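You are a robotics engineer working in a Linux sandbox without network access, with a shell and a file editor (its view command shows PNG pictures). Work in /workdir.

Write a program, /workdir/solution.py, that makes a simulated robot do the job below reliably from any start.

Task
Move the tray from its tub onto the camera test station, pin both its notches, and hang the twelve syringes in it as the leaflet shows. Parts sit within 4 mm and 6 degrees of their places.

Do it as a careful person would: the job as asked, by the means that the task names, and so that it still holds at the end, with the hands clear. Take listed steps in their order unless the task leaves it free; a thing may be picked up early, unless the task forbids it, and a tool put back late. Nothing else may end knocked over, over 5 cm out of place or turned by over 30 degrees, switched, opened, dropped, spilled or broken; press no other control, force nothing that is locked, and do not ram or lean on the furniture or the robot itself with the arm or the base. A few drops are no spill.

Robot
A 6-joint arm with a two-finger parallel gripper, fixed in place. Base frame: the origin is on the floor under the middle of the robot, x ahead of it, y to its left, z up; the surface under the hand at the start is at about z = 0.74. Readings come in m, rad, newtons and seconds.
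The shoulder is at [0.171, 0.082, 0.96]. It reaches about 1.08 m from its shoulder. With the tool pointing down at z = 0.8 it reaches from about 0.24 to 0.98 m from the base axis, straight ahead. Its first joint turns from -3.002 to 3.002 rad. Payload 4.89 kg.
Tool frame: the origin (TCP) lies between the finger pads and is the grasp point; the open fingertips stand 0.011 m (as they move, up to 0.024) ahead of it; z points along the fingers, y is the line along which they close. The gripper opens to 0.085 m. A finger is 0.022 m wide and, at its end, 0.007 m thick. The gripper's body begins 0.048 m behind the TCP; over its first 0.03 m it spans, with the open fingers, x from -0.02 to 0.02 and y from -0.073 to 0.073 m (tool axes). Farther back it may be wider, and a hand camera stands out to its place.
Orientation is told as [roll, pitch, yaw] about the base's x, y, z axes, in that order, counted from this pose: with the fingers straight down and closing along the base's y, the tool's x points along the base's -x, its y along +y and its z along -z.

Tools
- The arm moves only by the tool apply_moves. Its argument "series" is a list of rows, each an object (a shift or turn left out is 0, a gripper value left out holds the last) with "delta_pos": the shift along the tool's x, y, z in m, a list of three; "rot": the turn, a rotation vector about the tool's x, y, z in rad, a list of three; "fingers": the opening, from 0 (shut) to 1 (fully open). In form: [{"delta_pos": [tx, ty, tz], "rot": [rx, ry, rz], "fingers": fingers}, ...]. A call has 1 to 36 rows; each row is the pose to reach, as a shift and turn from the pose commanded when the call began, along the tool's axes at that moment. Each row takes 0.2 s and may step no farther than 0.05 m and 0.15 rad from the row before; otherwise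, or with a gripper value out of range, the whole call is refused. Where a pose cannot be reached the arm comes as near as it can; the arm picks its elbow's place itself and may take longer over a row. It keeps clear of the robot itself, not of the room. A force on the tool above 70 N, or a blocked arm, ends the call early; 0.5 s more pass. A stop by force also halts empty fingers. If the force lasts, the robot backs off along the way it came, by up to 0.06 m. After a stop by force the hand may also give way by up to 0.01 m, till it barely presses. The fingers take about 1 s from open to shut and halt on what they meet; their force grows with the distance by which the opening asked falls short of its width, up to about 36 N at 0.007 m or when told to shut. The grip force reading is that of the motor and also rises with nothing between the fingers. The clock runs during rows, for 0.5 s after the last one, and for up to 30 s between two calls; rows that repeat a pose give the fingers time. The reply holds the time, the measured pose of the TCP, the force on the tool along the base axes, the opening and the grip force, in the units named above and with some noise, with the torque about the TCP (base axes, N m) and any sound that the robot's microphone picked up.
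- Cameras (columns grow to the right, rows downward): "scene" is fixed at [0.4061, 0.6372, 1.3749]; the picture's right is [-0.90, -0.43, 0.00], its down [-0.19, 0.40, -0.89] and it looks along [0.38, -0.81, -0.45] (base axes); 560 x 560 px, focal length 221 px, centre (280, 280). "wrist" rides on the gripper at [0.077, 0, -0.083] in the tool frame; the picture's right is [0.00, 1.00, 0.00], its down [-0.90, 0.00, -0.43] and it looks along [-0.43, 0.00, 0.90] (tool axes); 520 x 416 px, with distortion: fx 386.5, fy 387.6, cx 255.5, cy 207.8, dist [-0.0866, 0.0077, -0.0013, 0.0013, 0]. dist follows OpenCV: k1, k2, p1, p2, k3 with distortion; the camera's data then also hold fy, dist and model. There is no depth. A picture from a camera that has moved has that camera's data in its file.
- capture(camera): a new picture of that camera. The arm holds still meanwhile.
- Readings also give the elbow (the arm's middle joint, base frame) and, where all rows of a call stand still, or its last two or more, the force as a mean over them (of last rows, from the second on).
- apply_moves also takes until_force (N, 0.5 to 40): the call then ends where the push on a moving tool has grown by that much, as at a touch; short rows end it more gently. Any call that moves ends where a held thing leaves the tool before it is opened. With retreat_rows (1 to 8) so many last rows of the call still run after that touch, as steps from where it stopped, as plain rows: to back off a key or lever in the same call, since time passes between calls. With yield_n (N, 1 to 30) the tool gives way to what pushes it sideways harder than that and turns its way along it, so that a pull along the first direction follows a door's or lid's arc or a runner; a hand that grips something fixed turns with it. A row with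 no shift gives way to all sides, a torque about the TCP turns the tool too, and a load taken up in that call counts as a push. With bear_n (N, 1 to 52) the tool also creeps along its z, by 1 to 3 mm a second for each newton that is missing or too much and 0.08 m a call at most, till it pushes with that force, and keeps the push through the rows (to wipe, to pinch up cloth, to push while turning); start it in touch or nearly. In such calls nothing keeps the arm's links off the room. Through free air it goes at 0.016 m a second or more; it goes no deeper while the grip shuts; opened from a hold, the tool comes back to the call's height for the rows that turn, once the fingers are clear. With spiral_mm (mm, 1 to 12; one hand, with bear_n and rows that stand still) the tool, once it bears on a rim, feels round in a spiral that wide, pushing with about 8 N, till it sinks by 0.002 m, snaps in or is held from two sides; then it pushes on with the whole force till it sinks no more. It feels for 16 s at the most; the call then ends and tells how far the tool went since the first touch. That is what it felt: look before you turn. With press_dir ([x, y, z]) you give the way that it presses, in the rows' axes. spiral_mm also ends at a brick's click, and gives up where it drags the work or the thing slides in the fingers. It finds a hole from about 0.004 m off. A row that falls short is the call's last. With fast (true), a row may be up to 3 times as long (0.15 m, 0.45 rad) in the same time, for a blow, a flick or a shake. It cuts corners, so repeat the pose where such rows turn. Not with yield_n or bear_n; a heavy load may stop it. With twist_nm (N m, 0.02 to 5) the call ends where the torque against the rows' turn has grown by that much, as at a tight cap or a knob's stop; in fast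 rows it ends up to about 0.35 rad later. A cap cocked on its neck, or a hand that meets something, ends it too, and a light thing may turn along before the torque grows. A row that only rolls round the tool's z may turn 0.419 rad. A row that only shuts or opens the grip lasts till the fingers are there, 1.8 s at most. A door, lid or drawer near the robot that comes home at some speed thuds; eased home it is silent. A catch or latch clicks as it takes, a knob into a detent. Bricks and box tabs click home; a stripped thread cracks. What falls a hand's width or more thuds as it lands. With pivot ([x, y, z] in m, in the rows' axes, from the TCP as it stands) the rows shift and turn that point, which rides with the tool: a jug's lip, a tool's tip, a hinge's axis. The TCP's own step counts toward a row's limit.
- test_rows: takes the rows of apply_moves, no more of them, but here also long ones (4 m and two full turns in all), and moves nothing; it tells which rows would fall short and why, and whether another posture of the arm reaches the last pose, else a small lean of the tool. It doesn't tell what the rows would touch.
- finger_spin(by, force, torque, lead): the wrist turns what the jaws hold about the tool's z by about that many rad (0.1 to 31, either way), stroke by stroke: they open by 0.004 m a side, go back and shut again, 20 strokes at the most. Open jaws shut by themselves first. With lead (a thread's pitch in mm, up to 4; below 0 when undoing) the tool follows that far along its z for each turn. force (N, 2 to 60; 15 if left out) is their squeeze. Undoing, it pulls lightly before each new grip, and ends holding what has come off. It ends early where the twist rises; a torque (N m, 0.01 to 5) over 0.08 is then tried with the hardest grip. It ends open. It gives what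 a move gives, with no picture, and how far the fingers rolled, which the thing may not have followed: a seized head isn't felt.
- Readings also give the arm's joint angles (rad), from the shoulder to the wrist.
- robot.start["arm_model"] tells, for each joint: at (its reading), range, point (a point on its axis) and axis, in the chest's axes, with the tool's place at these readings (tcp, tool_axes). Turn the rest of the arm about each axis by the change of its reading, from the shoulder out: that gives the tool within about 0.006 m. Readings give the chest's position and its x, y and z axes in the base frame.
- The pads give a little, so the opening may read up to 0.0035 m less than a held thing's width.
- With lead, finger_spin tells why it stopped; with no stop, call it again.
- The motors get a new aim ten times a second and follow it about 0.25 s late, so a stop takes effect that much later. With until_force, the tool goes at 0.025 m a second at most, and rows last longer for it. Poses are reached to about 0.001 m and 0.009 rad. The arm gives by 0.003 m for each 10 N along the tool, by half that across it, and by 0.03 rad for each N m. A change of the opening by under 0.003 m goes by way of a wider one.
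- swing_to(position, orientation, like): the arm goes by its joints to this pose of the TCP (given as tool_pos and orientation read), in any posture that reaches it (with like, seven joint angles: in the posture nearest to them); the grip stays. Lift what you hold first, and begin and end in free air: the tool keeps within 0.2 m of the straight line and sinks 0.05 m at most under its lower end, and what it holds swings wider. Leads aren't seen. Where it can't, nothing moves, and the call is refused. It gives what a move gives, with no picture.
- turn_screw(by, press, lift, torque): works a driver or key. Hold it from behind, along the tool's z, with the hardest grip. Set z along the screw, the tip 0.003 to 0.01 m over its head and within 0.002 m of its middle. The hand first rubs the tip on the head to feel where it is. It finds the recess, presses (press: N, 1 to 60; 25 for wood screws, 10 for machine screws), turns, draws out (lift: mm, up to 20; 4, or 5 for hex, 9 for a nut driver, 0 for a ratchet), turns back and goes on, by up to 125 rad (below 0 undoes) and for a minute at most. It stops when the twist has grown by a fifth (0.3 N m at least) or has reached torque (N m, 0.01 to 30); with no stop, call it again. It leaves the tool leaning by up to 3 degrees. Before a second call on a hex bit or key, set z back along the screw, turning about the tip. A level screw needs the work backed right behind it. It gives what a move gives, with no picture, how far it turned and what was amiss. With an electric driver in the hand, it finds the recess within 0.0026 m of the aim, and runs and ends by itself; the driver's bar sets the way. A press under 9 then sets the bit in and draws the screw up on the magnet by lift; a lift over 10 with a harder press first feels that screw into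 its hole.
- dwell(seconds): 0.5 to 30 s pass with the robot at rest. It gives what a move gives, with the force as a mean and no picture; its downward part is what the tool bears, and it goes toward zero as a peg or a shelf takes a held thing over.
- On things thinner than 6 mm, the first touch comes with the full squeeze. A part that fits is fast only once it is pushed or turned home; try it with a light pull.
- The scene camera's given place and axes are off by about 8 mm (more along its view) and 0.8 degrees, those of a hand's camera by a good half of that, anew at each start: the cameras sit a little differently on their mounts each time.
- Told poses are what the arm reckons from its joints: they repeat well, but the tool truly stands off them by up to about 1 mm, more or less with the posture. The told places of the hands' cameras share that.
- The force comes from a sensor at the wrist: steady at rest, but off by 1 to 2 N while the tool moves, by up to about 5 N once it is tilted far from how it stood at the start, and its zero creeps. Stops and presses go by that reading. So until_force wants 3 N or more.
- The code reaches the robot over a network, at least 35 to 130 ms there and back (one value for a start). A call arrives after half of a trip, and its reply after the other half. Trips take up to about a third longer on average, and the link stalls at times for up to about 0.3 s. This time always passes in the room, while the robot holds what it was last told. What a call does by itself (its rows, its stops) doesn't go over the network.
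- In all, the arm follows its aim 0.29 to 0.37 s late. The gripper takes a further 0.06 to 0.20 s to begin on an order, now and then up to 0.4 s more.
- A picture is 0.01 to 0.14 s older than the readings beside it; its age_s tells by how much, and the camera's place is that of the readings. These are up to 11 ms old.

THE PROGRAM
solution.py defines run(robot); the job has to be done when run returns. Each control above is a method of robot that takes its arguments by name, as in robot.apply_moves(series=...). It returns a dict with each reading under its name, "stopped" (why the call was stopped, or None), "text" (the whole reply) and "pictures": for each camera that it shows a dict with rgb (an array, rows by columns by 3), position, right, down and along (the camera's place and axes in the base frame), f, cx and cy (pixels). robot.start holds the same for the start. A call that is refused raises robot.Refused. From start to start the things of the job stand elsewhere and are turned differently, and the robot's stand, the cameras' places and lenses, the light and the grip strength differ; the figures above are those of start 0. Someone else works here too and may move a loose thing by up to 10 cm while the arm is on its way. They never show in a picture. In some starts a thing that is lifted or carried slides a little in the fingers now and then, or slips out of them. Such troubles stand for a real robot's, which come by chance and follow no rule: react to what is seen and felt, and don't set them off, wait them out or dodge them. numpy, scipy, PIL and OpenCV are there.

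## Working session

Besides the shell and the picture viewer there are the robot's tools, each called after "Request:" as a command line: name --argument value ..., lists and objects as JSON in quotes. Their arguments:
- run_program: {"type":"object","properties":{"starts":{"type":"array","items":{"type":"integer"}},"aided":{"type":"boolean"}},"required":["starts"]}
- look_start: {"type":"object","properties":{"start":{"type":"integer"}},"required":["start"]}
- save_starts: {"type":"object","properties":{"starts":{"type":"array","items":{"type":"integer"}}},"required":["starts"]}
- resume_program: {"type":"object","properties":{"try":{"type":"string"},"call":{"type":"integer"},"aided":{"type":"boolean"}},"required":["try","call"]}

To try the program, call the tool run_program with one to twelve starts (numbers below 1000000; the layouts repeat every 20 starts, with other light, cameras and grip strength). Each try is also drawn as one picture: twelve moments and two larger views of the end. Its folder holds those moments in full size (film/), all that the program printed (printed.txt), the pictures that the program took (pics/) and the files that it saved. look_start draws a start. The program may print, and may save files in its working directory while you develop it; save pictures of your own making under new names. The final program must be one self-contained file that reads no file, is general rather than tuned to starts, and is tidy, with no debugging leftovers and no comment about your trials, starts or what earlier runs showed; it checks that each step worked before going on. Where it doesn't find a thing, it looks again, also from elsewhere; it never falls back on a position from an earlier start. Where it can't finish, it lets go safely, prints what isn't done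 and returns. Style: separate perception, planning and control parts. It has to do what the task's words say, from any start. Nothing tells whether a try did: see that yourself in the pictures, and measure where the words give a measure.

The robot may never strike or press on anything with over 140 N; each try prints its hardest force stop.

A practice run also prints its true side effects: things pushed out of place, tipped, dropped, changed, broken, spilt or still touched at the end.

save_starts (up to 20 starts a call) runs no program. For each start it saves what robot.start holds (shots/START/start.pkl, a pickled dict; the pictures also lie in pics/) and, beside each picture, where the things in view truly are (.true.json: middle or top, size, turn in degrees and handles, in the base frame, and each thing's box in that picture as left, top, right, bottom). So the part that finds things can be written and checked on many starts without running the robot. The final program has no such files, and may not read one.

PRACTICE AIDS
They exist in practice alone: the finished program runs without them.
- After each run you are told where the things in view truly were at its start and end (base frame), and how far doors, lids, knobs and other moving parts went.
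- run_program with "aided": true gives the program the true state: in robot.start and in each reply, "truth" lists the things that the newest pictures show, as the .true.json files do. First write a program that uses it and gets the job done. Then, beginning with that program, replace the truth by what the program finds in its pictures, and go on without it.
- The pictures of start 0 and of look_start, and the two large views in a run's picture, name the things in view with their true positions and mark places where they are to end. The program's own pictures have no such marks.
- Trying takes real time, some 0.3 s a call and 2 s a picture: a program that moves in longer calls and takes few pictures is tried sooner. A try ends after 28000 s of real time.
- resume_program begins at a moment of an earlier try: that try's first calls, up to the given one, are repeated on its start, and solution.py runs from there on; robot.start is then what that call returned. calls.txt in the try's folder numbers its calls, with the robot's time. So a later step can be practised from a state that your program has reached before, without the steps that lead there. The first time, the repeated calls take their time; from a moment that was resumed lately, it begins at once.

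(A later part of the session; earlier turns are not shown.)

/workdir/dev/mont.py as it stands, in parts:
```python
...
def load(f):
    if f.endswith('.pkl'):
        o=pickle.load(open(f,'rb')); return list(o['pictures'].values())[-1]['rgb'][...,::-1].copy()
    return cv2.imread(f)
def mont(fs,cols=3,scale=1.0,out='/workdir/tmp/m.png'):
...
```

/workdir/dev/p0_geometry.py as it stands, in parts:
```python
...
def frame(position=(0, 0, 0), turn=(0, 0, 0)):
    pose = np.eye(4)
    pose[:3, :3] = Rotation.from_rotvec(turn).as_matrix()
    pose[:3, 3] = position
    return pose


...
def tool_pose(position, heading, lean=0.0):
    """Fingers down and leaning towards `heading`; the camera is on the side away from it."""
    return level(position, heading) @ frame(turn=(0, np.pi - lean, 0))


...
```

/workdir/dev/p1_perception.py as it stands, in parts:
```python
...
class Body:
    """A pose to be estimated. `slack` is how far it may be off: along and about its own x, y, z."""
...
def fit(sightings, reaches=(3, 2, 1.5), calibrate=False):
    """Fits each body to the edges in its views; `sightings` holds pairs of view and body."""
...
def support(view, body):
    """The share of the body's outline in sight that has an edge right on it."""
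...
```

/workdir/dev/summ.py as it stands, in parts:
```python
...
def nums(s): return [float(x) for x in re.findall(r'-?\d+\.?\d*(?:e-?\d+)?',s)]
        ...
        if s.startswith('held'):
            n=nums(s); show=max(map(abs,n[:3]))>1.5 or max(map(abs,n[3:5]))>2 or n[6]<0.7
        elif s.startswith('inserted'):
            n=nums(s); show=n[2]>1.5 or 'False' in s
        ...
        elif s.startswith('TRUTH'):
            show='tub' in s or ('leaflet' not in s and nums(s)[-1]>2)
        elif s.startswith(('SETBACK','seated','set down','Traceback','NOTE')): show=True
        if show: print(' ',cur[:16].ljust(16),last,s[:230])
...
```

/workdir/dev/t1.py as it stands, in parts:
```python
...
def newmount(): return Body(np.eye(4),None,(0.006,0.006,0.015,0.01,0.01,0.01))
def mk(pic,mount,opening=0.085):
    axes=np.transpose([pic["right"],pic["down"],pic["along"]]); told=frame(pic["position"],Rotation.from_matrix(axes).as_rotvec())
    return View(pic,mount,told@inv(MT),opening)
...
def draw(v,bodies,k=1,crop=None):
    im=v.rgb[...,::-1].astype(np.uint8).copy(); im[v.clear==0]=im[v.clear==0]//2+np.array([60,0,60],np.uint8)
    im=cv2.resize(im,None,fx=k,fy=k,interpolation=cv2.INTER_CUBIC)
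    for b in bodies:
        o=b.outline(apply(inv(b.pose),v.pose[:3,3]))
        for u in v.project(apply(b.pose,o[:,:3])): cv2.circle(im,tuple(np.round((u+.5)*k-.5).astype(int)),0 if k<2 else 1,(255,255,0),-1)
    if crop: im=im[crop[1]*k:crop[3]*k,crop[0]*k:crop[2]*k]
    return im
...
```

Request:
run_program --starts '[8,9,10,11,12,13,15,16,17,18,19,20]' --aided true

```text
start 8: the program ran to its end; ended at 436 s after 265 calls; force stops 0; side effects: none; picture: runs/009_start8/film.png
truly, at the start (base frame, m): wide-bore test tray middle [0.909, 0.071, 0.826], turned -123.0 degrees; locating pin middle [0.407, -0.216, 0.841], turned 45.0 degrees; locating pin middle [0.364, -0.258, 0.841], turned 45.0 degrees; red test syringe middle [0.576, -0.357, 0.815], turned 45.0 degrees; red test syringe middle [0.537, -0.318, 0.815], turned 45.0 degrees; red test syringe middle [0.499, -0.279, 0.815], turned 45.0 degrees; red test syringe middle [0.46, -0.24, 0.815], turned 45.0 degrees; blue test syringe middle [0.502, -0.354, 0.815], turned 45.0 degrees; blue test syringe middle [0.463, -0.315, 0.815], turned 45.0 degrees; blue test syringe middle [0.424, -0.276, 0.815], turned 45.0 degrees; green test syringe middle [0.506, -0.428, 0.815], turned 45.0 degrees; green test syringe middle [0.467, -0.389, 0.815], turned 45.0 degrees; green test syringe middle [0.428, -0.35, 0.815], turned 45.0 degrees; green test syringe middle [0.389, -0.311, 0.815], turned 45.0 degrees
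truly, at the end (base frame, m): wide-bore test tray middle [0.654, -0.124, 0.845], turned -135.0 degrees; locating pin middle [0.74, -0.038, 0.834], turned 44.0 degrees; locating pin middle [0.568, -0.209, 0.834], turned 44.0 degrees; red test syringe middle [0.641, -0.04, 0.827], turned 57.0 degrees; red test syringe middle [0.6, -0.142, 0.827], turned 46.0 degrees; red test syringe middle [0.66, -0.155, 0.827], turned 46.0 degrees; red test syringe middle [0.762, -0.113, 0.827], turned 45.0 degrees; blue test syringe middle [0.545, -0.137, 0.827], turned 51.0 degrees; blue test syringe middle [0.695, -0.046, 0.827], turned 45.0 degrees; blue test syringe middle [0.612, -0.203, 0.827], turned 45.0 degrees; blue test syringe middle [0.714, -0.161, 0.827], turned 46.0 degrees; green test syringe middle [0.593, -0.088, 0.827], turned 51.0 degrees; green test syringe middle [0.647, -0.094, 0.827], turned 45.0 degrees; green test syringe middle [0.708, -0.107, 0.827], turned 46.0 degrees; green test syringe middle [0.666, -0.208, 0.827], turned 55.0 degrees; leaflet middle [0.868, -0.388, 0.873], turned -145.0 degrees

start 9: the program ran to its end; ended at 459 s after 267 calls; force stops 0; side effects: none; picture: runs/009_start9/film.png
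truly, at the start (base frame, m): wide-bore test tray middle [0.897, 0.03, 0.826], turned -128.0 degrees; locating pin middle [0.442, -0.322, 0.841], turned 45.0 degrees; locating pin middle [0.4, -0.364, 0.841], turned 45.0 degrees; red test syringe middle [0.612, -0.463, 0.815], turned 45.0 degrees; red test syringe middle [0.573, -0.424, 0.815], turned 45.0 degrees; red test syringe middle [0.534, -0.385, 0.815], turned 45.0 degrees; red test syringe middle [0.495, -0.346, 0.815], turned 45.0 degrees; blue test syringe middle [0.576, -0.499, 0.815], turned 45.0 degrees; blue test syringe middle [0.537, -0.46, 0.815], turned 45.0 degrees; blue test syringe middle [0.499, -0.421, 0.815], turned 45.0 degrees; blue test syringe middle [0.46, -0.382, 0.815], turned 45.0 degrees; green test syringe middle [0.541, -0.534, 0.815], turned 45.0 degrees; green test syringe middle [0.502, -0.495, 0.815], turned 45.0 degrees; green test syringe middle [0.463, -0.456, 0.815], turned 45.0 degrees; green test syringe middle [0.424, -0.417, 0.815], turned 45.0 degrees
truly, at the end (base frame, m): wide-bore test tray middle [0.69, -0.229, 0.845], turned -135.0 degrees; locating pin middle [0.775, -0.145, 0.834], turned 45.0 degrees; locating pin middle [0.604, -0.315, 0.834], turned 45.0 degrees; red test syringe middle [0.678, -0.144, 0.827], turned 45.0 degrees; red test syringe middle [0.636, -0.247, 0.827], turned 45.0 degrees; red test syringe middle [0.696, -0.26, 0.827], turned 32.0 degrees; red test syringe middle [0.797, -0.217, 0.827], turned 40.0 degrees; blue test syringe middle [0.581, -0.241, 0.827], turned 45.0 degrees; blue test syringe middle [0.732, -0.15, 0.827], turned 45.0 degrees; blue test syringe middle [0.648, -0.307, 0.827], turned 45.0 degrees; blue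 test syringe middle [0.75, -0.265, 0.827], turned 45.0 degrees; green test syringe middle [0.629, -0.192, 0.827], turned 45.0 degrees; green test syringe middle [0.683, -0.198, 0.827], turned 44.0 degrees; green test syringe middle [0.744, -0.211, 0.827], turned 39.0 degrees; green test syringe middle [0.701, -0.313, 0.827], turned 45.0 degrees; leaflet middle [0.966, -0.421, 0.873], turned -149.0 degrees

start 10: the program ran to its end; ended at 446 s after 266 calls; force stops 0; side effects: none; picture: runs/009_start10/film.png
truly, at the start (base frame, m): wide-bore test tray middle [0.943, 0.118, 0.826], turned -144.0 degrees; locating pin middle [0.477, -0.216, 0.841], turned 45.0 degrees; locating pin middle [0.435, -0.258, 0.841], turned 45.0 degrees; red test syringe middle [0.647, -0.357, 0.815], turned 45.0 degrees; red test syringe middle [0.608, -0.318, 0.815], turned 45.0 degrees; red test syringe middle [0.569, -0.279, 0.815], turned 45.0 degrees; red test syringe middle [0.53, -0.241, 0.815], turned 45.0 degrees; blue test syringe middle [0.612, -0.393, 0.815], turned 45.0 degrees; blue test syringe middle [0.573, -0.354, 0.815], turned 45.0 degrees; blue test syringe middle [0.534, -0.315, 0.815], turned 45.0 degrees; blue test syringe middle [0.495, -0.276, 0.815], turned 45.0 degrees; green test syringe middle [0.576, -0.428, 0.815], turned 45.0 degrees; green test syringe middle [0.537, -0.389, 0.815], turned 45.0 degrees; green test syringe middle [0.498, -0.35, 0.815], turned 45.0 degrees; green test syringe middle [0.46, -0.311, 0.815], turned 45.0 degrees
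truly, at the end (base frame, m): wide-bore test tray middle [0.724, -0.123, 0.845], turned -135.0 degrees; locating pin middle [0.81, -0.038, 0.834], turned 45.0 degrees; locating pin middle [0.639, -0.209, 0.834], turned 54.0 degrees; red test syringe middle [0.712, -0.039, 0.827], turned 44.0 degrees; red test syringe middle [0.67, -0.14, 0.827], turned 44.0 degrees; red test syringe middle [0.731, -0.153, 0.827], turned 45.0 degrees; red test syringe middle [0.833, -0.111, 0.827], turned 45.0 degrees; blue test syringe middle [0.616, -0.135, 0.827], turned 45.0 degrees; blue test syringe middle [0.766, -0.044, 0.827], turned 45.0 degrees; blue test syringe middle [0.683, -0.201, 0.827], turned 45.0 degrees; blue test syringe middle [0.784, -0.159, 0.827], turned 29.0 degrees; green test syringe middle [0.664, -0.087, 0.827], turned 45.0 degrees; green test syringe middle [0.718, -0.093, 0.827], turned 45.0 degrees; green test syringe middle [0.779, -0.105, 0.827], turned 45.0 degrees; green test syringe middle [0.737, -0.208, 0.827], turned 44.0 degrees; leaflet middle [1.023, -0.334, 0.873], turned -140.0 degrees

start 11: the program ran to its end; ended at 438 s after 268 calls; force stops 0; side effects: none; picture: runs/009_start11/film.png
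truly, at the start (base frame, m): wide-bore test tray middle [1.036, -0.08, 0.826], turned -140.0 degrees; locating pin middle [0.513, -0.322, 0.841], turned 45.0 degrees; locating pin middle [0.47, -0.364, 0.841], turned 45.0 degrees; red test syringe middle [0.682, -0.463, 0.815], turned 45.0 degrees; red test syringe middle [0.643, -0.424, 0.815], turned 45.0 degrees; red test syringe middle [0.605, -0.385, 0.815], turned 45.0 degrees; red test syringe middle [0.566, -0.346, 0.815], turned 45.0 degrees; blue test syringe middle [0.647, -0.499, 0.815], turned 45.0 degrees; blue test syringe middle [0.608, -0.46, 0.815], turned 45.0 degrees; blue test syringe middle [0.569, -0.421, 0.815], turned 45.0 degrees; blue test syringe middle [0.53, -0.382, 0.815], turned 45.0 degrees; green test syringe middle [0.612, -0.534, 0.815], turned 45.0 degrees; green test syringe middle [0.573, -0.495, 0.815], turned 45.0 degrees; green test syringe middle [0.534, -0.456, 0.815], turned 45.0 degrees; green test syringe middle [0.495, -0.417, 0.815], turned 45.0 degrees
truly, at the end (base frame, m): wide-bore test tray middle [0.76, -0.231, 0.845], turned -135.0 degrees; locating pin middle [0.845, -0.144, 0.834], turned 45.0 degrees; locating pin middle [0.674, -0.316, 0.834], turned 45.0 degrees; red test syringe middle [0.747, -0.146, 0.827], turned 45.0 degrees; red test syringe middle [0.705, -0.248, 0.827], turned 45.0 degrees; red test syringe middle [0.765, -0.261, 0.827], turned 45.0 degrees; red test syringe middle [0.868, -0.219, 0.827], turned 45.0 degrees; blue test syringe middle [0.651, -0.242, 0.827], turned 45.0 degrees; blue test syringe middle [0.801, -0.152, 0.827], turned 45.0 degrees; blue test syringe middle [0.718, -0.309, 0.827], turned 45.0 degrees; blue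 test syringe middle [0.819, -0.267, 0.827], turned 45.0 degrees; green test syringe middle [0.699, -0.195, 0.827], turned 45.0 degrees; green test syringe middle [0.753, -0.2, 0.827], turned 45.0 degrees; green test syringe middle [0.814, -0.212, 0.827], turned 46.0 degrees; green test syringe middle [0.771, -0.315, 0.827], turned 45.0 degrees; leaflet middle [0.973, -0.49, 0.873], turned -135.0 degrees

start 12: the program ran to its end; ended at 445 s after 267 calls; force stops 0; side effects: none; picture: runs/009_start12/film.png
truly, at the start (base frame, m): wide-bore test tray middle [0.95, 0.086, 0.826], turned -144.0 degrees; locating pin middle [0.407, -0.216, 0.841], turned 45.0 degrees; locating pin middle [0.364, -0.258, 0.841], turned 45.0 degrees; red test syringe middle [0.576, -0.357, 0.815], turned 45.0 degrees; red test syringe middle [0.537, -0.318, 0.815], turned 45.0 degrees; red test syringe middle [0.498, -0.279, 0.815], turned 45.0 degrees; red test syringe middle [0.46, -0.241, 0.815], turned 45.0 degrees; blue test syringe middle [0.541, -0.393, 0.815], turned 45.0 degrees; blue test syringe middle [0.502, -0.354, 0.815], turned 45.0 degrees; blue test syringe middle [0.463, -0.315, 0.815], turned 45.0 degrees; blue test syringe middle [0.424, -0.276, 0.815], turned 45.0 degrees; green test syringe middle [0.428, -0.35, 0.815], turned 45.0 degrees; green test syringe middle [0.389, -0.311, 0.815], turned 45.0 degrees
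truly, at the end (base frame, m): wide-bore test tray middle [0.654, -0.123, 0.845], turned -135.0 degrees; locating pin middle [0.74, -0.038, 0.834], turned 45.0 degrees; locating pin middle [0.569, -0.209, 0.834], turned 45.0 degrees; red test syringe middle [0.642, -0.039, 0.827], turned 45.0 degrees; red test syringe middle [0.6, -0.141, 0.827], turned 45.0 degrees; red test syringe middle [0.66, -0.154, 0.827], turned 45.0 degrees; red test syringe middle [0.762, -0.112, 0.827], turned 45.0 degrees; blue test syringe middle [0.545, -0.135, 0.827], turned 45.0 degrees; blue test syringe middle [0.695, -0.045, 0.827], turned 44.0 degrees; blue test syringe middle [0.612, -0.202, 0.827], turned 45.0 degrees; blue test syringe middle [0.714, -0.16, 0.827], turned 45.0 degrees; green test syringe middle [0.593, -0.087, 0.827], turned 45.0 degrees; green test syringe middle [0.647, -0.092, 0.827], turned 45.0 degrees; green test syringe middle [0.708, -0.106, 0.827], turned 44.0 degrees; green test syringe middle [0.665, -0.207, 0.827], turned 45.0 degrees; leaflet middle [0.809, -0.439, 0.873], turned -122.0 degrees

start 13: the program ran to its end; ended at 439 s after 266 calls; force stops 0; side effects: none; picture: runs/009_start13/film.png
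truly, at the start (base frame, m): wide-bore test tray middle [1.021, 0.01, 0.826], turned -144.0 degrees; locating pin middle [0.513, -0.322, 0.841], turned 45.0 degrees; locating pin middle [0.47, -0.364, 0.841], turned 45.0 degrees; red test syringe middle [0.682, -0.463, 0.815], turned 45.0 degrees; red test syringe middle [0.643, -0.424, 0.815], turned 45.0 degrees; red test syringe middle [0.605, -0.385, 0.815], turned 45.0 degrees; red test syringe middle [0.566, -0.346, 0.815], turned 45.0 degrees; blue test syringe middle [0.647, -0.499, 0.815], turned 45.0 degrees; blue test syringe middle [0.608, -0.46, 0.815], turned 45.0 degrees; blue test syringe middle [0.569, -0.421, 0.815], turned 45.0 degrees; blue test syringe middle [0.53, -0.382, 0.815], turned 45.0 degrees; green test syringe middle [0.612, -0.534, 0.815], turned 45.0 degrees; green test syringe middle [0.573, -0.495, 0.815], turned 45.0 degrees; green test syringe middle [0.534, -0.456, 0.815], turned 45.0 degrees; green test syringe middle [0.495, -0.417, 0.815], turned 45.0 degrees
truly, at the end (base frame, m): wide-bore test tray middle [0.759, -0.23, 0.845], turned -135.0 degrees; locating pin middle [0.845, -0.145, 0.834], turned 44.0 degrees; locating pin middle [0.675, -0.315, 0.834], turned 45.0 degrees; red test syringe middle [0.748, -0.146, 0.827], turned 45.0 degrees; red test syringe middle [0.704, -0.247, 0.827], turned 45.0 degrees; red test syringe middle [0.765, -0.26, 0.827], turned 46.0 degrees; red test syringe middle [0.868, -0.218, 0.827], turned 45.0 degrees; blue test syringe middle [0.65, -0.242, 0.827], turned 45.0 degrees; blue test syringe middle [0.8, -0.152, 0.827], turned 45.0 degrees; blue test syringe middle [0.717, -0.309, 0.827], turned 45.0 degrees; blue test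 syringe middle [0.82, -0.266, 0.827], turned 45.0 degrees; green test syringe middle [0.699, -0.193, 0.827], turned 45.0 degrees; green test syringe middle [0.752, -0.199, 0.827], turned 45.0 degrees; green test syringe middle [0.814, -0.213, 0.827], turned 45.0 degrees; green test syringe middle [0.772, -0.314, 0.827], turned 45.0 degrees; leaflet middle [1.062, -0.414, 0.873], turned -134.0 degrees

start 15: the program ran to its end; ended at 448 s after 267 calls; force stops 0; side effects: none; picture: runs/009_start15/film.png
truly, at the start (base frame, m): wide-bore test tray middle [0.986, 0.047, 0.826], turned -143.0 degrees; locating pin middle [0.442, -0.251, 0.841], turned 45.0 degrees; locating pin middle [0.4, -0.293, 0.841], turned 45.0 degrees; red test syringe middle [0.612, -0.392, 0.815], turned 45.0 degrees; red test syringe middle [0.573, -0.354, 0.815], turned 45.0 degrees; red test syringe middle [0.534, -0.315, 0.815], turned 45.0 degrees; red test syringe middle [0.495, -0.276, 0.815], turned 45.0 degrees; blue test syringe middle [0.576, -0.428, 0.815], turned 45.0 degrees; blue test syringe middle [0.499, -0.35, 0.815], turned 45.0 degrees; blue test syringe middle [0.46, -0.311, 0.815], turned 45.0 degrees; green test syringe middle [0.541, -0.463, 0.815], turned 45.0 degrees; green test syringe middle [0.502, -0.424, 0.815], turned 45.0 degrees; green test syringe middle [0.463, -0.385, 0.815], turned 45.0 degrees; green test syringe middle [0.424, -0.346, 0.815], turned 45.0 degrees
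truly, at the end (base frame, m): wide-bore test tray middle [0.688, -0.159, 0.845], turned -135.0 degrees; locating pin middle [0.775, -0.074, 0.834], turned 45.0 degrees; locating pin middle [0.604, -0.245, 0.834], turned 45.0 degrees; red test syringe middle [0.675, -0.075, 0.827], turned 45.0 degrees; red test syringe middle [0.634, -0.177, 0.827], turned 45.0 degrees; red test syringe middle [0.694, -0.19, 0.827], turned 45.0 degrees; red test syringe middle [0.796, -0.147, 0.827], turned 45.0 degrees; blue test syringe middle [0.579, -0.171, 0.827], turned 46.0 degrees; blue test syringe middle [0.729, -0.081, 0.827], turned 45.0 degrees; blue test syringe middle [0.646, -0.238, 0.827], turned 45.0 degrees; blue test syringe middle [0.748, -0.195, 0.827], turned 45.0 degrees; green test syringe middle [0.627, -0.124, 0.827], turned 45.0 degrees; green test syringe middle [0.681, -0.129, 0.827], turned 45.0 degrees; green test syringe middle [0.742, -0.141, 0.827], turned 45.0 degrees; green test syringe middle [0.7, -0.244, 0.827], turned 45.0 degrees; leaflet middle [0.888, -0.416, 0.873], turned -139.0 degrees

start 16: the program ran to its end; ended at 461 s after 272 calls; force stops 0; side effects: none; picture: runs/009_start16/film.png
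truly, at the start (base frame, m): wide-bore test tray middle [0.652, 0.209, 0.826], turned -101.0 degrees; locating pin middle [0.49, -0.365, 0.841], turned 90.0 degrees; red test syringe middle [0.71, -0.345, 0.815], turned 90.0 degrees; red test syringe middle [0.655, -0.345, 0.815], turned 90.0 degrees; red test syringe middle [0.6, -0.345, 0.815], turned 90.0 degrees; red test syringe middle [0.545, -0.345, 0.815], turned 90.0 degrees; blue test syringe middle [0.71, -0.395, 0.815], turned 90.0 degrees; test tray tub middle [0.652, 0.209, 0.788], turned -101.0 degrees
truly, at the end (base frame, m): wide-bore test tray middle [0.6, -0.124, 0.845], turned -90.0 degrees; locating pin middle [0.6, -0.003, 0.834], turned 89.0 degrees; locating pin middle [0.6, -0.245, 0.834], turned 89.0 degrees; red test syringe middle [0.532, -0.073, 0.827], turned 89.0 degrees; red test syringe middle [0.574, -0.175, 0.827], turned 90.0 degrees; red test syringe middle [0.626, -0.141, 0.827], turned 77.0 degrees; red test syringe middle [0.668, -0.039, 0.827], turned 90.0 degrees; blue test syringe middle [0.532, -0.209, 0.827], turned 90.0 degrees; blue test syringe middle [0.574, -0.039, 0.827], turned 90.0 degrees; blue test syringe middle [0.626, -0.209, 0.827], turned 90.0 degrees; blue test syringe middle [0.668, -0.107, 0.827], turned 90.0 degrees; green test syringe middle [0.532, -0.141, 0.827], turned 101.0 degrees; green test syringe middle [0.574, -0.107, 0.827], turned 100.0 degrees; green test syringe middle [0.626, -0.072, 0.827], turned 83.0 degrees; green test syringe middle [0.668, -0.175, 0.827], turned 89.0 degrees; leaflet middle [0.933, -0.046, 0.873], turned -87.0 degrees

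start 17: the program ran to its end; ended at 442 s after 266 calls; force stops 0; side effects: none; picture: runs/009_start17/film.png
truly, at the start (base frame, m): wide-bore test tray middle [0.907, -0.054, 0.826], turned -153.0 degrees; locating pin middle [0.371, -0.322, 0.841], turned 45.0 degrees; locating pin middle [0.329, -0.364, 0.841], turned 45.0 degrees; red test syringe middle [0.541, -0.463, 0.815], turned 45.0 degrees; red test syringe middle [0.502, -0.424, 0.815], turned 45.0 degrees; red test syringe middle [0.463, -0.385, 0.815], turned 45.0 degrees; red test syringe middle [0.424, -0.346, 0.815], turned 45.0 degrees; blue test syringe middle [0.506, -0.499, 0.815], turned 45.0 degrees; blue test syringe middle [0.467, -0.46, 0.815], turned 45.0 degrees; blue test syringe middle [0.428, -0.421, 0.815], turned 45.0 degrees; blue test syringe middle [0.389, -0.382, 0.815], turned 45.0 degrees; green test syringe middle [0.47, -0.534, 0.815], turned 45.0 degrees; green test syringe middle [0.431, -0.495, 0.815], turned 45.0 degrees; green test syringe middle [0.392, -0.456, 0.815], turned 45.0 degrees; green test syringe middle [0.354, -0.417, 0.815], turned 45.0 degrees
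truly, at the end (base frame, m): wide-bore test tray middle [0.618, -0.229, 0.845], turned -135.0 degrees; locating pin middle [0.704, -0.144, 0.834], turned 45.0 degrees; locating pin middle [0.533, -0.315, 0.834], turned 45.0 degrees; red test syringe middle [0.605, -0.145, 0.827], turned 45.0 degrees; red test syringe middle [0.563, -0.247, 0.827], turned 45.0 degrees; red test syringe middle [0.624, -0.26, 0.827], turned 45.0 degrees; red test syringe middle [0.726, -0.218, 0.827], turned 45.0 degrees; blue test syringe middle [0.51, -0.241, 0.827], turned 45.0 degrees; blue test syringe middle [0.66, -0.151, 0.827], turned 45.0 degrees; blue test syringe middle [0.576, -0.308, 0.827], turned 45.0 degrees; blue test syringe middle [0.678, -0.266, 0.827], turned 45.0 degrees; green test syringe middle [0.558, -0.193, 0.827], turned 45.0 degrees; green test syringe middle [0.612, -0.199, 0.827], turned 45.0 degrees; green test syringe middle [0.672, -0.211, 0.827], turned 45.0 degrees; green test syringe middle [0.63, -0.313, 0.827], turned 45.0 degrees; leaflet middle [0.907, -0.437, 0.873], turned -134.0 degrees

start 18: the program ran to its end; ended at 446 s after 265 calls; force stops 0; side effects: none; picture: runs/009_start18/film.png
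truly, at the start (base frame, m): wide-bore test tray middle [0.951, 0.112, 0.826], turned -139.0 degrees; locating pin middle [0.442, -0.18, 0.841], turned 45.0 degrees; locating pin middle [0.4, -0.223, 0.841], turned 45.0 degrees; red test syringe middle [0.612, -0.322, 0.815], turned 45.0 degrees; red test syringe middle [0.573, -0.283, 0.815], turned 45.0 degrees; red test syringe middle [0.534, -0.244, 0.815], turned 45.0 degrees; red test syringe middle [0.495, -0.205, 0.815], turned 45.0 degrees; blue test syringe middle [0.576, -0.357, 0.815], turned 45.0 degrees; blue test syringe middle [0.537, -0.318, 0.815], turned 45.0 degrees; blue test syringe middle [0.499, -0.279, 0.815], turned 45.0 degrees; blue test syringe middle [0.46, -0.24, 0.815], turned 45.0 degrees; green test syringe middle [0.541, -0.392, 0.815], turned 45.0 degrees; green test syringe middle [0.502, -0.354, 0.815], turned 45.0 degrees; green test syringe middle [0.463, -0.315, 0.815], turned 45.0 degrees; green test syringe middle [0.424, -0.276, 0.815], turned 45.0 degrees
truly, at the end (base frame, m): wide-bore test tray middle [0.69, -0.088, 0.845], turned -135.0 degrees; locating pin middle [0.775, -0.002, 0.834], turned 45.0 degrees; locating pin middle [0.604, -0.174, 0.834], turned 45.0 degrees; red test syringe middle [0.678, -0.004, 0.827], turned 45.0 degrees; red test syringe middle [0.636, -0.106, 0.827], turned 45.0 degrees; red test syringe middle [0.697, -0.119, 0.827], turned 45.0 degrees; red test syringe middle [0.799, -0.076, 0.827], turned 45.0 degrees; blue test syringe middle [0.583, -0.1, 0.827], turned 45.0 degrees; blue test syringe middle [0.732, -0.01, 0.827], turned 34.0 degrees; blue test syringe middle [0.649, -0.167, 0.827], turned 45.0 degrees; blue test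 syringe middle [0.751, -0.124, 0.827], turned 45.0 degrees; green test syringe middle [0.63, -0.052, 0.827], turned 45.0 degrees; green test syringe middle [0.685, -0.058, 0.827], turned 29.0 degrees; green test syringe middle [0.745, -0.071, 0.827], turned 45.0 degrees; green test syringe middle [0.702, -0.172, 0.827], turned 32.0 degrees; test tray tub middle [0.951, 0.112, 0.788], turned -139.0 degrees

start 19: the program ran to its end; ended at 444 s after 265 calls; force stops 0; side effects: none; picture: runs/009_start19/film.png
truly, at the start (base frame, m): wide-bore test tray middle [0.939, 0.004, 0.826], turned -113.0 degrees; locating pin middle [0.407, -0.286, 0.841], turned 45.0 degrees; locating pin middle [0.364, -0.329, 0.841], turned 45.0 degrees; red test syringe middle [0.576, -0.428, 0.815], turned 45.0 degrees; red test syringe middle [0.537, -0.389, 0.815], turned 45.0 degrees; red test syringe middle [0.499, -0.35, 0.815], turned 45.0 degrees; red test syringe middle [0.46, -0.311, 0.815], turned 45.0 degrees; blue test syringe middle [0.541, -0.463, 0.815], turned 45.0 degrees; blue test syringe middle [0.502, -0.424, 0.815], turned 45.0 degrees; blue test syringe middle [0.463, -0.385, 0.815], turned 45.0 degrees; blue test syringe middle [0.424, -0.346, 0.815], turned 45.0 degrees; green test syringe middle [0.506, -0.499, 0.815], turned 45.0 degrees; green test syringe middle [0.467, -0.46, 0.815], turned 45.0 degrees; green test syringe middle [0.428, -0.421, 0.815], turned 45.0 degrees; green test syringe middle [0.389, -0.382, 0.815], turned 45.0 degrees
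truly, at the end (base frame, m): wide-bore test tray middle [0.652, -0.195, 0.845], turned -135.0 degrees; locating pin middle [0.739, -0.109, 0.834], turned 45.0 degrees; locating pin middle [0.568, -0.28, 0.834], turned 45.0 degrees; red test syringe middle [0.64, -0.112, 0.827], turned 45.0 degrees; red test syringe middle [0.598, -0.213, 0.827], turned 45.0 degrees; red test syringe middle [0.658, -0.226, 0.827], turned 45.0 degrees; red test syringe middle [0.76, -0.183, 0.827], turned 45.0 degrees; blue test syringe middle [0.543, -0.208, 0.827], turned 45.0 degrees; blue test syringe middle [0.693, -0.117, 0.827], turned 45.0 degrees; blue test syringe middle [0.61, -0.273, 0.827], turned 46.0 degrees; blue test syringe middle [0.712, -0.231, 0.827], turned 45.0 degrees; green test syringe middle [0.591, -0.159, 0.827], turned 44.0 degrees; green test syringe middle [0.645, -0.164, 0.827], turned 44.0 degrees; green test syringe middle [0.706, -0.178, 0.827], turned 45.0 degrees; green test syringe middle [0.664, -0.28, 0.827], turned 45.0 degrees; leaflet middle [0.855, -0.497, 0.873], turned -143.0 degrees

start 20: the program ran to its end; ended at 441 s after 266 calls; force stops 0; side effects: none; picture: runs/009_start20/film.png
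truly, at the start (base frame, m): wide-bore test tray middle [1.042, 0.114, 0.826], turned -151.0 degrees; locating pin middle [0.548, -0.216, 0.841], turned 45.0 degrees; locating pin middle [0.506, -0.258, 0.841], turned 45.0 degrees; red test syringe middle [0.718, -0.357, 0.815], turned 45.0 degrees; red test syringe middle [0.679, -0.318, 0.815], turned 45.0 degrees; red test syringe middle [0.64, -0.279, 0.815], turned 45.0 degrees; red test syringe middle [0.601, -0.24, 0.815], turned 45.0 degrees; blue test syringe middle [0.682, -0.392, 0.815], turned 45.0 degrees; blue test syringe middle [0.643, -0.354, 0.815], turned 45.0 degrees; blue test syringe middle [0.605, -0.315, 0.815], turned 45.0 degrees; blue test syringe middle [0.566, -0.276, 0.815], turned 45.0 degrees; green test syringe middle [0.647, -0.428, 0.815], turned 45.0 degrees; green test syringe middle [0.608, -0.389, 0.815], turned 45.0 degrees; green test syringe middle [0.569, -0.35, 0.815], turned 45.0 degrees; green test syringe middle [0.53, -0.311, 0.815], turned 45.0 degrees
truly, at the end (base frame, m): wide-bore test tray middle [0.796, -0.123, 0.845], turned -135.0 degrees; locating pin middle [0.881, -0.038, 0.834], turned 35.0 degrees; locating pin middle [0.71, -0.209, 0.834], turned 45.0 degrees; red test syringe middle [0.784, -0.039, 0.827], turned 45.0 degrees; red test syringe middle [0.741, -0.142, 0.827], turned 57.0 degrees; red test syringe middle [0.803, -0.154, 0.827], turned 45.0 degrees; red test syringe middle [0.904, -0.112, 0.827], turned 45.0 degrees; blue test syringe middle [0.687, -0.136, 0.827], turned 45.0 degrees; blue test syringe middle [0.838, -0.045, 0.827], turned 45.0 degrees; blue test syringe middle [0.754, -0.202, 0.827], turned 45.0 degrees; blue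 test syringe middle [0.856, -0.16, 0.827], turned 45.0 degrees; green test syringe middle [0.735, -0.087, 0.827], turned 52.0 degrees; green test syringe middle [0.789, -0.093, 0.827], turned 45.0 degrees; green test syringe middle [0.85, -0.106, 0.827], turned 45.0 degrees; green test syringe middle [0.808, -0.208, 0.827], turned 45.0 degrees
```

```bash
cd /workdir; python3 - <<'E'
s=open('dev/summ.py').read()
s=s.replace("show=max(map(abs,n[:3]))>1.5 or max(map(abs,n[3:5]))>2 or n[6]<0.7","show=max(map(abs,n[:3]))>3 or max(map(abs,n[3:5]))>3 or n[6]<0.7")
s=s.replace("nums(s)[-1]>2)","nums(s)[-1]>4)").replace("('SETBACK','seated','set down',","('SETBACK',").replace("max(map(abs,n[:3]))>1\n","max(map(abs,n[:3]))>1.5\n")
open('dev/summ.py','w').write(s)
E
python3 dev/summ.py runs/009_start*
```

```text
===== runs/009_start10
                   #13 TRUTH test tray tub ([0.943, 0.118, 0.788], -144.0, 0)
                   #28 held [-0.009  -0.3764 -5.9872] [ 0.1921 -0.2137 -0.0668] 0.989 [ 0.7258 -0.1231  0.8662]
  SYRINGE 21 green #243 local [ 0.2861  0.0811 -0.2336] 0.585
  SYRINGE 23 blue  #259 local [ 0.2421  0.2103 -0.0773] 0.564
   last #266 
===== runs/009_start11
                   #19 TRUTH test tray tub ([1.036, -0.08, 0.788], -140.0, 0)
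  SYRINGE 23 blue  #261 local [0.6114 0.2442 0.0957] 0.583
   last #268 
===== runs/009_start12
                   #15 TRUTH test tray tub ([0.95, 0.086, 0.788], -144.0, 0)
   last #267 
===== runs/009_start13
                   #17 TRUTH test tray tub ([1.021, 0.01, 0.788], -144.0, 0)
   last #266 
===== runs/009_start15
                   #15 TRUTH test tray tub ([0.986, 0.047, 0.788], -143.0, 0)
                   #29 held [ 0.2756 -0.3603 -6.1985] [-0.0235 -0.28   -0.0304] 0.998 [ 0.6892 -0.1596  0.8637]
  SYRINGE 23 blue  #260 local [ 0.1006  0.5533 -0.0448] 0.599
   last #267 
===== runs/009_start16
                    TRUTH test tray tub ([0.652, 0.209, 0.788], -101.0, 0)
  PIN              #53 held [-0.1507  0.1331  0.0236] [0.0377 0.0595 0.1247] 0.683 [ 0.6005 -0.0027  0.8523]
  SYRINGE 7 green  #135 inserted True [ 0.8512  0.3356 19.7788]
  SYRINGE 7 green  #137 held [ -0.6811   0.4265 -19.25  ] [ 0.3005 -0.5933  0.0061] 0.844 [ 0.6249 -0.0733  0.9117]
   last #272 
===== runs/009_start17
                   #17 TRUTH test tray tub ([0.907, -0.054, 0.788], -153.0, 0)
  PIN              #47 held [ 0.5726  0.1731 -1.3435] [-0.6886 -0.4921 -0.0495] 0.672 [ 0.3712 -0.3202  0.9292]
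   last #266 
===== runs/009_start18
                   #13 TRUTH test tray tub ([0.951, 0.112, 0.788], -139.0, 0)
   last #265 
===== runs/009_start19
                   #17 TRUTH test tray tub ([0.939, 0.004, 0.788], -113.0, 0)
  SYRINGE 23 blue  #258 local [ 0.8443  0.4628 -0.035 ] 0.579
   last #265 
===== runs/009_start20
                   #17 TRUTH test tray tub ([1.042, 0.114, 0.788], -151.0, 0)
  SYRINGE 0 red 0  #85 inserted False [ 1.0865 -0.1501 -0.7381]
  SYRINGE 4 green  #117 inserted True [-0.152   0.6704  1.9282]
   last #266 
===== runs/009_start8
                   #13 TRUTH test tray tub ([0.909, 0.071, 0.788], -123.0, 0)
   last #265 
===== runs/009_start9
                   #19 TRUTH test tray tub ([0.897, 0.03, 0.788], -128.0, 0)
  PIN              #52 held [ 0.6955  0.0445 -1.9395] [ 0.0513  3.1743 -0.1104] 0.841 [ 0.7766 -0.1431  0.8496]
  SYRINGE 7 green  #130 held [  3.8963   0.9914 -21.2229] [ 0.8405 -0.211   0.0564] 0.944 [ 0.749  -0.2125  0.9688]
   last #267 
```

```bash
cd /workdir; grep -n -B3 -A2 "^held" runs/008_start4/log.txt | sed -n 28,60p | cut -c1-150; ls runs/008_start4/pics | grep png | sed -n 12,30p | tr '\n' ' '; cat runs/008_start4/pics/$(ls runs/008_start4/pics | grep json | sed -n 20p)
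```

```text
78:held [-0.1014 -0.2049  0.0436] [0.0207 0.1937 0.1142] 0.969 [ 0.7414 -0.0387  0.8529]
79-local [ 0.0025 -0.481   0.0363] 0.976
80-   #51 apply_moves t 106.0 [0.74, -0.04, 0.88] [0.01, -0.04, -0.8] F [-1.0, 0.1, -0.4] w 0.017 42.7 
--
94-   #61 apply_moves t 123.3 [0.37, -0.26, 0.96] [0.0, 0.0, -0.79] F [-0.3, 0.4, -1.2] w 0.017 43.0 
95-   #62 capture
96-      TRUTH locating pin [0.36, -0.26, 0.94] 45.0 0
97:held [-0.3185  0.582  -1.9976] [-0.0064  2.4883  0.182 ] 0.969 [ 0.3655 -0.2567  0.9287]
98-   #63 apply_moves t 126.2 [0.57, -0.21, 0.97] [-0.0, -0.04, -0.79] F [0.0, 0.2, 0.3] w 0.017 43.2 
99-   #64 capture
100-      TRUTH locating pin [0.57, -0.21, 0.94] 45.0 3
101:held [ 0.1086  0.0918 -0.9798] [-0.2257  0.6454  0.1645] 1.0 [ 0.5699 -0.2096  0.9295]
102-   #65 apply_moves t 128.3 [0.57, -0.21, 0.89] [0.0, -0.05, -0.8] F [-0.1, -0.3, 0.0] w 0.017 43.1 
103-   #66 capture
104-      TRUTH locating pin [0.57, -0.21, 0.86] 44.0 3
105:held [ 0.0526 -0.3264 -0.1877] [0.3281 0.9644 0.2076] 0.938 [ 0.569  -0.2091  0.8527]
106-local [-0.0101  0.3622  0.5906] 0.995
107-   #67 apply_moves t 129.7 [0.57, -0.21, 0.89] [0.0, -0.07, -0.8] F [-0.6, -0.6, -0.4] w 0.017 42.4 
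--
121-   #77 apply_moves t 145.4 [0.46, -0.24, 1.03] [0.0, 0.0, -0.79] F [-0.5, 0.1, -0.1] w 0.017 42.8 
122-   #78 capture
123-      TRUTH red test syringe [0.46, -0.24, 0.97] 45.0 0
124:held [-0.2312  0.0005 -0.0745] [-0.5333 -0.0465 -0.0002] 0.955 [ 0.4605 -0.2406  0.9896]
125-   #79 apply_moves t 149.6 [0.77, -0.11, 1.03] [0.01, 0.0, -0.79] F [-0.7, 0.4, -0.2] w 0.017 42.6 
126-   #80 capture
127-      TRUTH red test syringe [0.76, -0.11, 0.97] 44.0 0
128:held [-0.2295  0.2702 -0.1884] [-0.0779  0.0505  0.0112] 0.943 [ 0.7652 -0.112   0.9904]
129-   #81 apply_moves t 151.5 [0.76, -0.11, 0.97] [0.01, 0.0, -0.79] F [-0.3, 0.1, 0.5] w 0.017 42.2 
130-   #82 capture
131-      TRUTH red test syringe [0.76, -0.11, 0.91] 44.0 0
132:held [-0.033  -0.1776 -0.0005] [ 0.04   -0.0756  0.028 ] 0.932 [ 0.7641 -0.1122  0.9311]
133-local [-0.5086 -0.4586  0.136 ] 0.997
134-   #83 apply_moves t 152.8 [0.76, -0.11, 0.97] [0.01, -0.0, -0.79] F [0.0, 0.4, 0.2] w 0.017 42.8 
025_wrist.png 028_wrist.png 032_wrist.png 035_wrist.png 038_wrist.png 047_wrist.png 050_wrist.png 052_wrist.png 059_wrist.png 061_wrist.png 064_wrist.png 070_wrist.png 072_wrist.png 079_wrist.png 081_wrist.png 083_wrist.png 089_wrist.png 091_wrist.png 097_wrist.png {"position": [0.3544, -0.1607, 1.0473], "right": [0.7159, 0.6982, 0.0017], "down": [0.63, -0.6471, 0.4292], "along": [0.3008, -0.3062, -0.9031], "f": 386.5, "cx": 255.5, "cy": 207.8, "fy": 387.6, "dist": [-0.0866, 0.0077, -0.0013, 0.0013, 0], "model": "radial", "age_s": 0.057}
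```

```bash
cd /workdir; cat > dev/t2.py <<'E'
import sys,time,pickle,glob,json,re,os
_n=__name__; __name__='x'
exec(open('/workdir/dev/t1.py').read())
__name__=_n
exec(open('/workdir/dev/p2_planning.py').read())
def nums(s): return [float(x) for x in re.findall(r'-?\d+\.?\d*(?:e-?\d+)?',s)]
class Run:
    def __init__(s,d):
        s.d=d; s.L=open(d+'/log.txt').read().split('\n')
        pics=sorted(glob.glob(d+'/pics/*_wrist.png'),key=lambda f:int(os.path.basename(f).split('_')[0]))[1:]
        s.pic={}; s.open={}; s.after={}; w=0.085; k=0; s.mount=newmount(); cur=None
        for l in s.L:
            t=l.strip()
            if t.startswith('#'):
                n=int(t.split()[0][1:]); cur=None
                if 'capture' in t:
                    if k<len(pics): s.pic[n]=pics[k]
                    s.open[n]=w; k+=1; cur=n; s.after[n]=[]
                elif ' w ' in t: w=float(t.split(' w ')[1].split()[0])
            elif cur: s.after[cur].append(t)
            if t.startswith('seated'): m=nums(t)[-6:]; s.mount.pose=frame(m[:3],m[3:])
            if t.startswith('calibrated'): m=nums(t)[:6]; s.mount.pose=frame(m[:3],m[3:])
    def view(s,n):
        p=json.load(open(s.pic[n][:-3]+'json')); p['rgb']=cv2.imread(s.pic[n])[...,::-1]
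        return mk(p,s.mount,s.open[n])
E
cat > /tmp/a.py <<'E'
__name__='x'; exec(open('/workdir/dev/t2.py').read())
L=[]
for d in ['008_start4','008_start2','009_start9','009_start17']:
    r=Run('/workdir/runs/'+d)
    ns=[n for n in r.after if any(t.startswith('held') for t in r.after[n]) and any('locating' in t for t in r.after[n])]
    n=ns[3]; v=r.view(n); grip=tool_pose((0,0,0.033),0)
    b=Body(v.tool@inv(grip),pin_outline,(0.003,0.003,0.0003,0.002,0.002,0)); fit([(v,b)],(4,3,2)); print(b.moved*1000,support(v,b))
    L.append(draw(v,[b],4,(205,240,305,416)))
    L.append(draw(v,[],4,(205,240,305,416)))
mont(L,4)
E
python3 /tmp/a.py
```

```text
[-0.1014 -0.9252 -0.0165  0.0344  0.0208 -0.    ] 0.3548387096774194
[-0.5964 -0.0163 -0.3548 -0.023  -0.4644 -0.    ] 0.8461538461538461
[-0.6118 -0.0775 -0.3957  0.0461 -0.5663 -0.    ] 0.8615384615384616
[-0.8176  0.5573 -0.3772 -0.2055 -0.3507  0.    ] 0.8095238095238095
```

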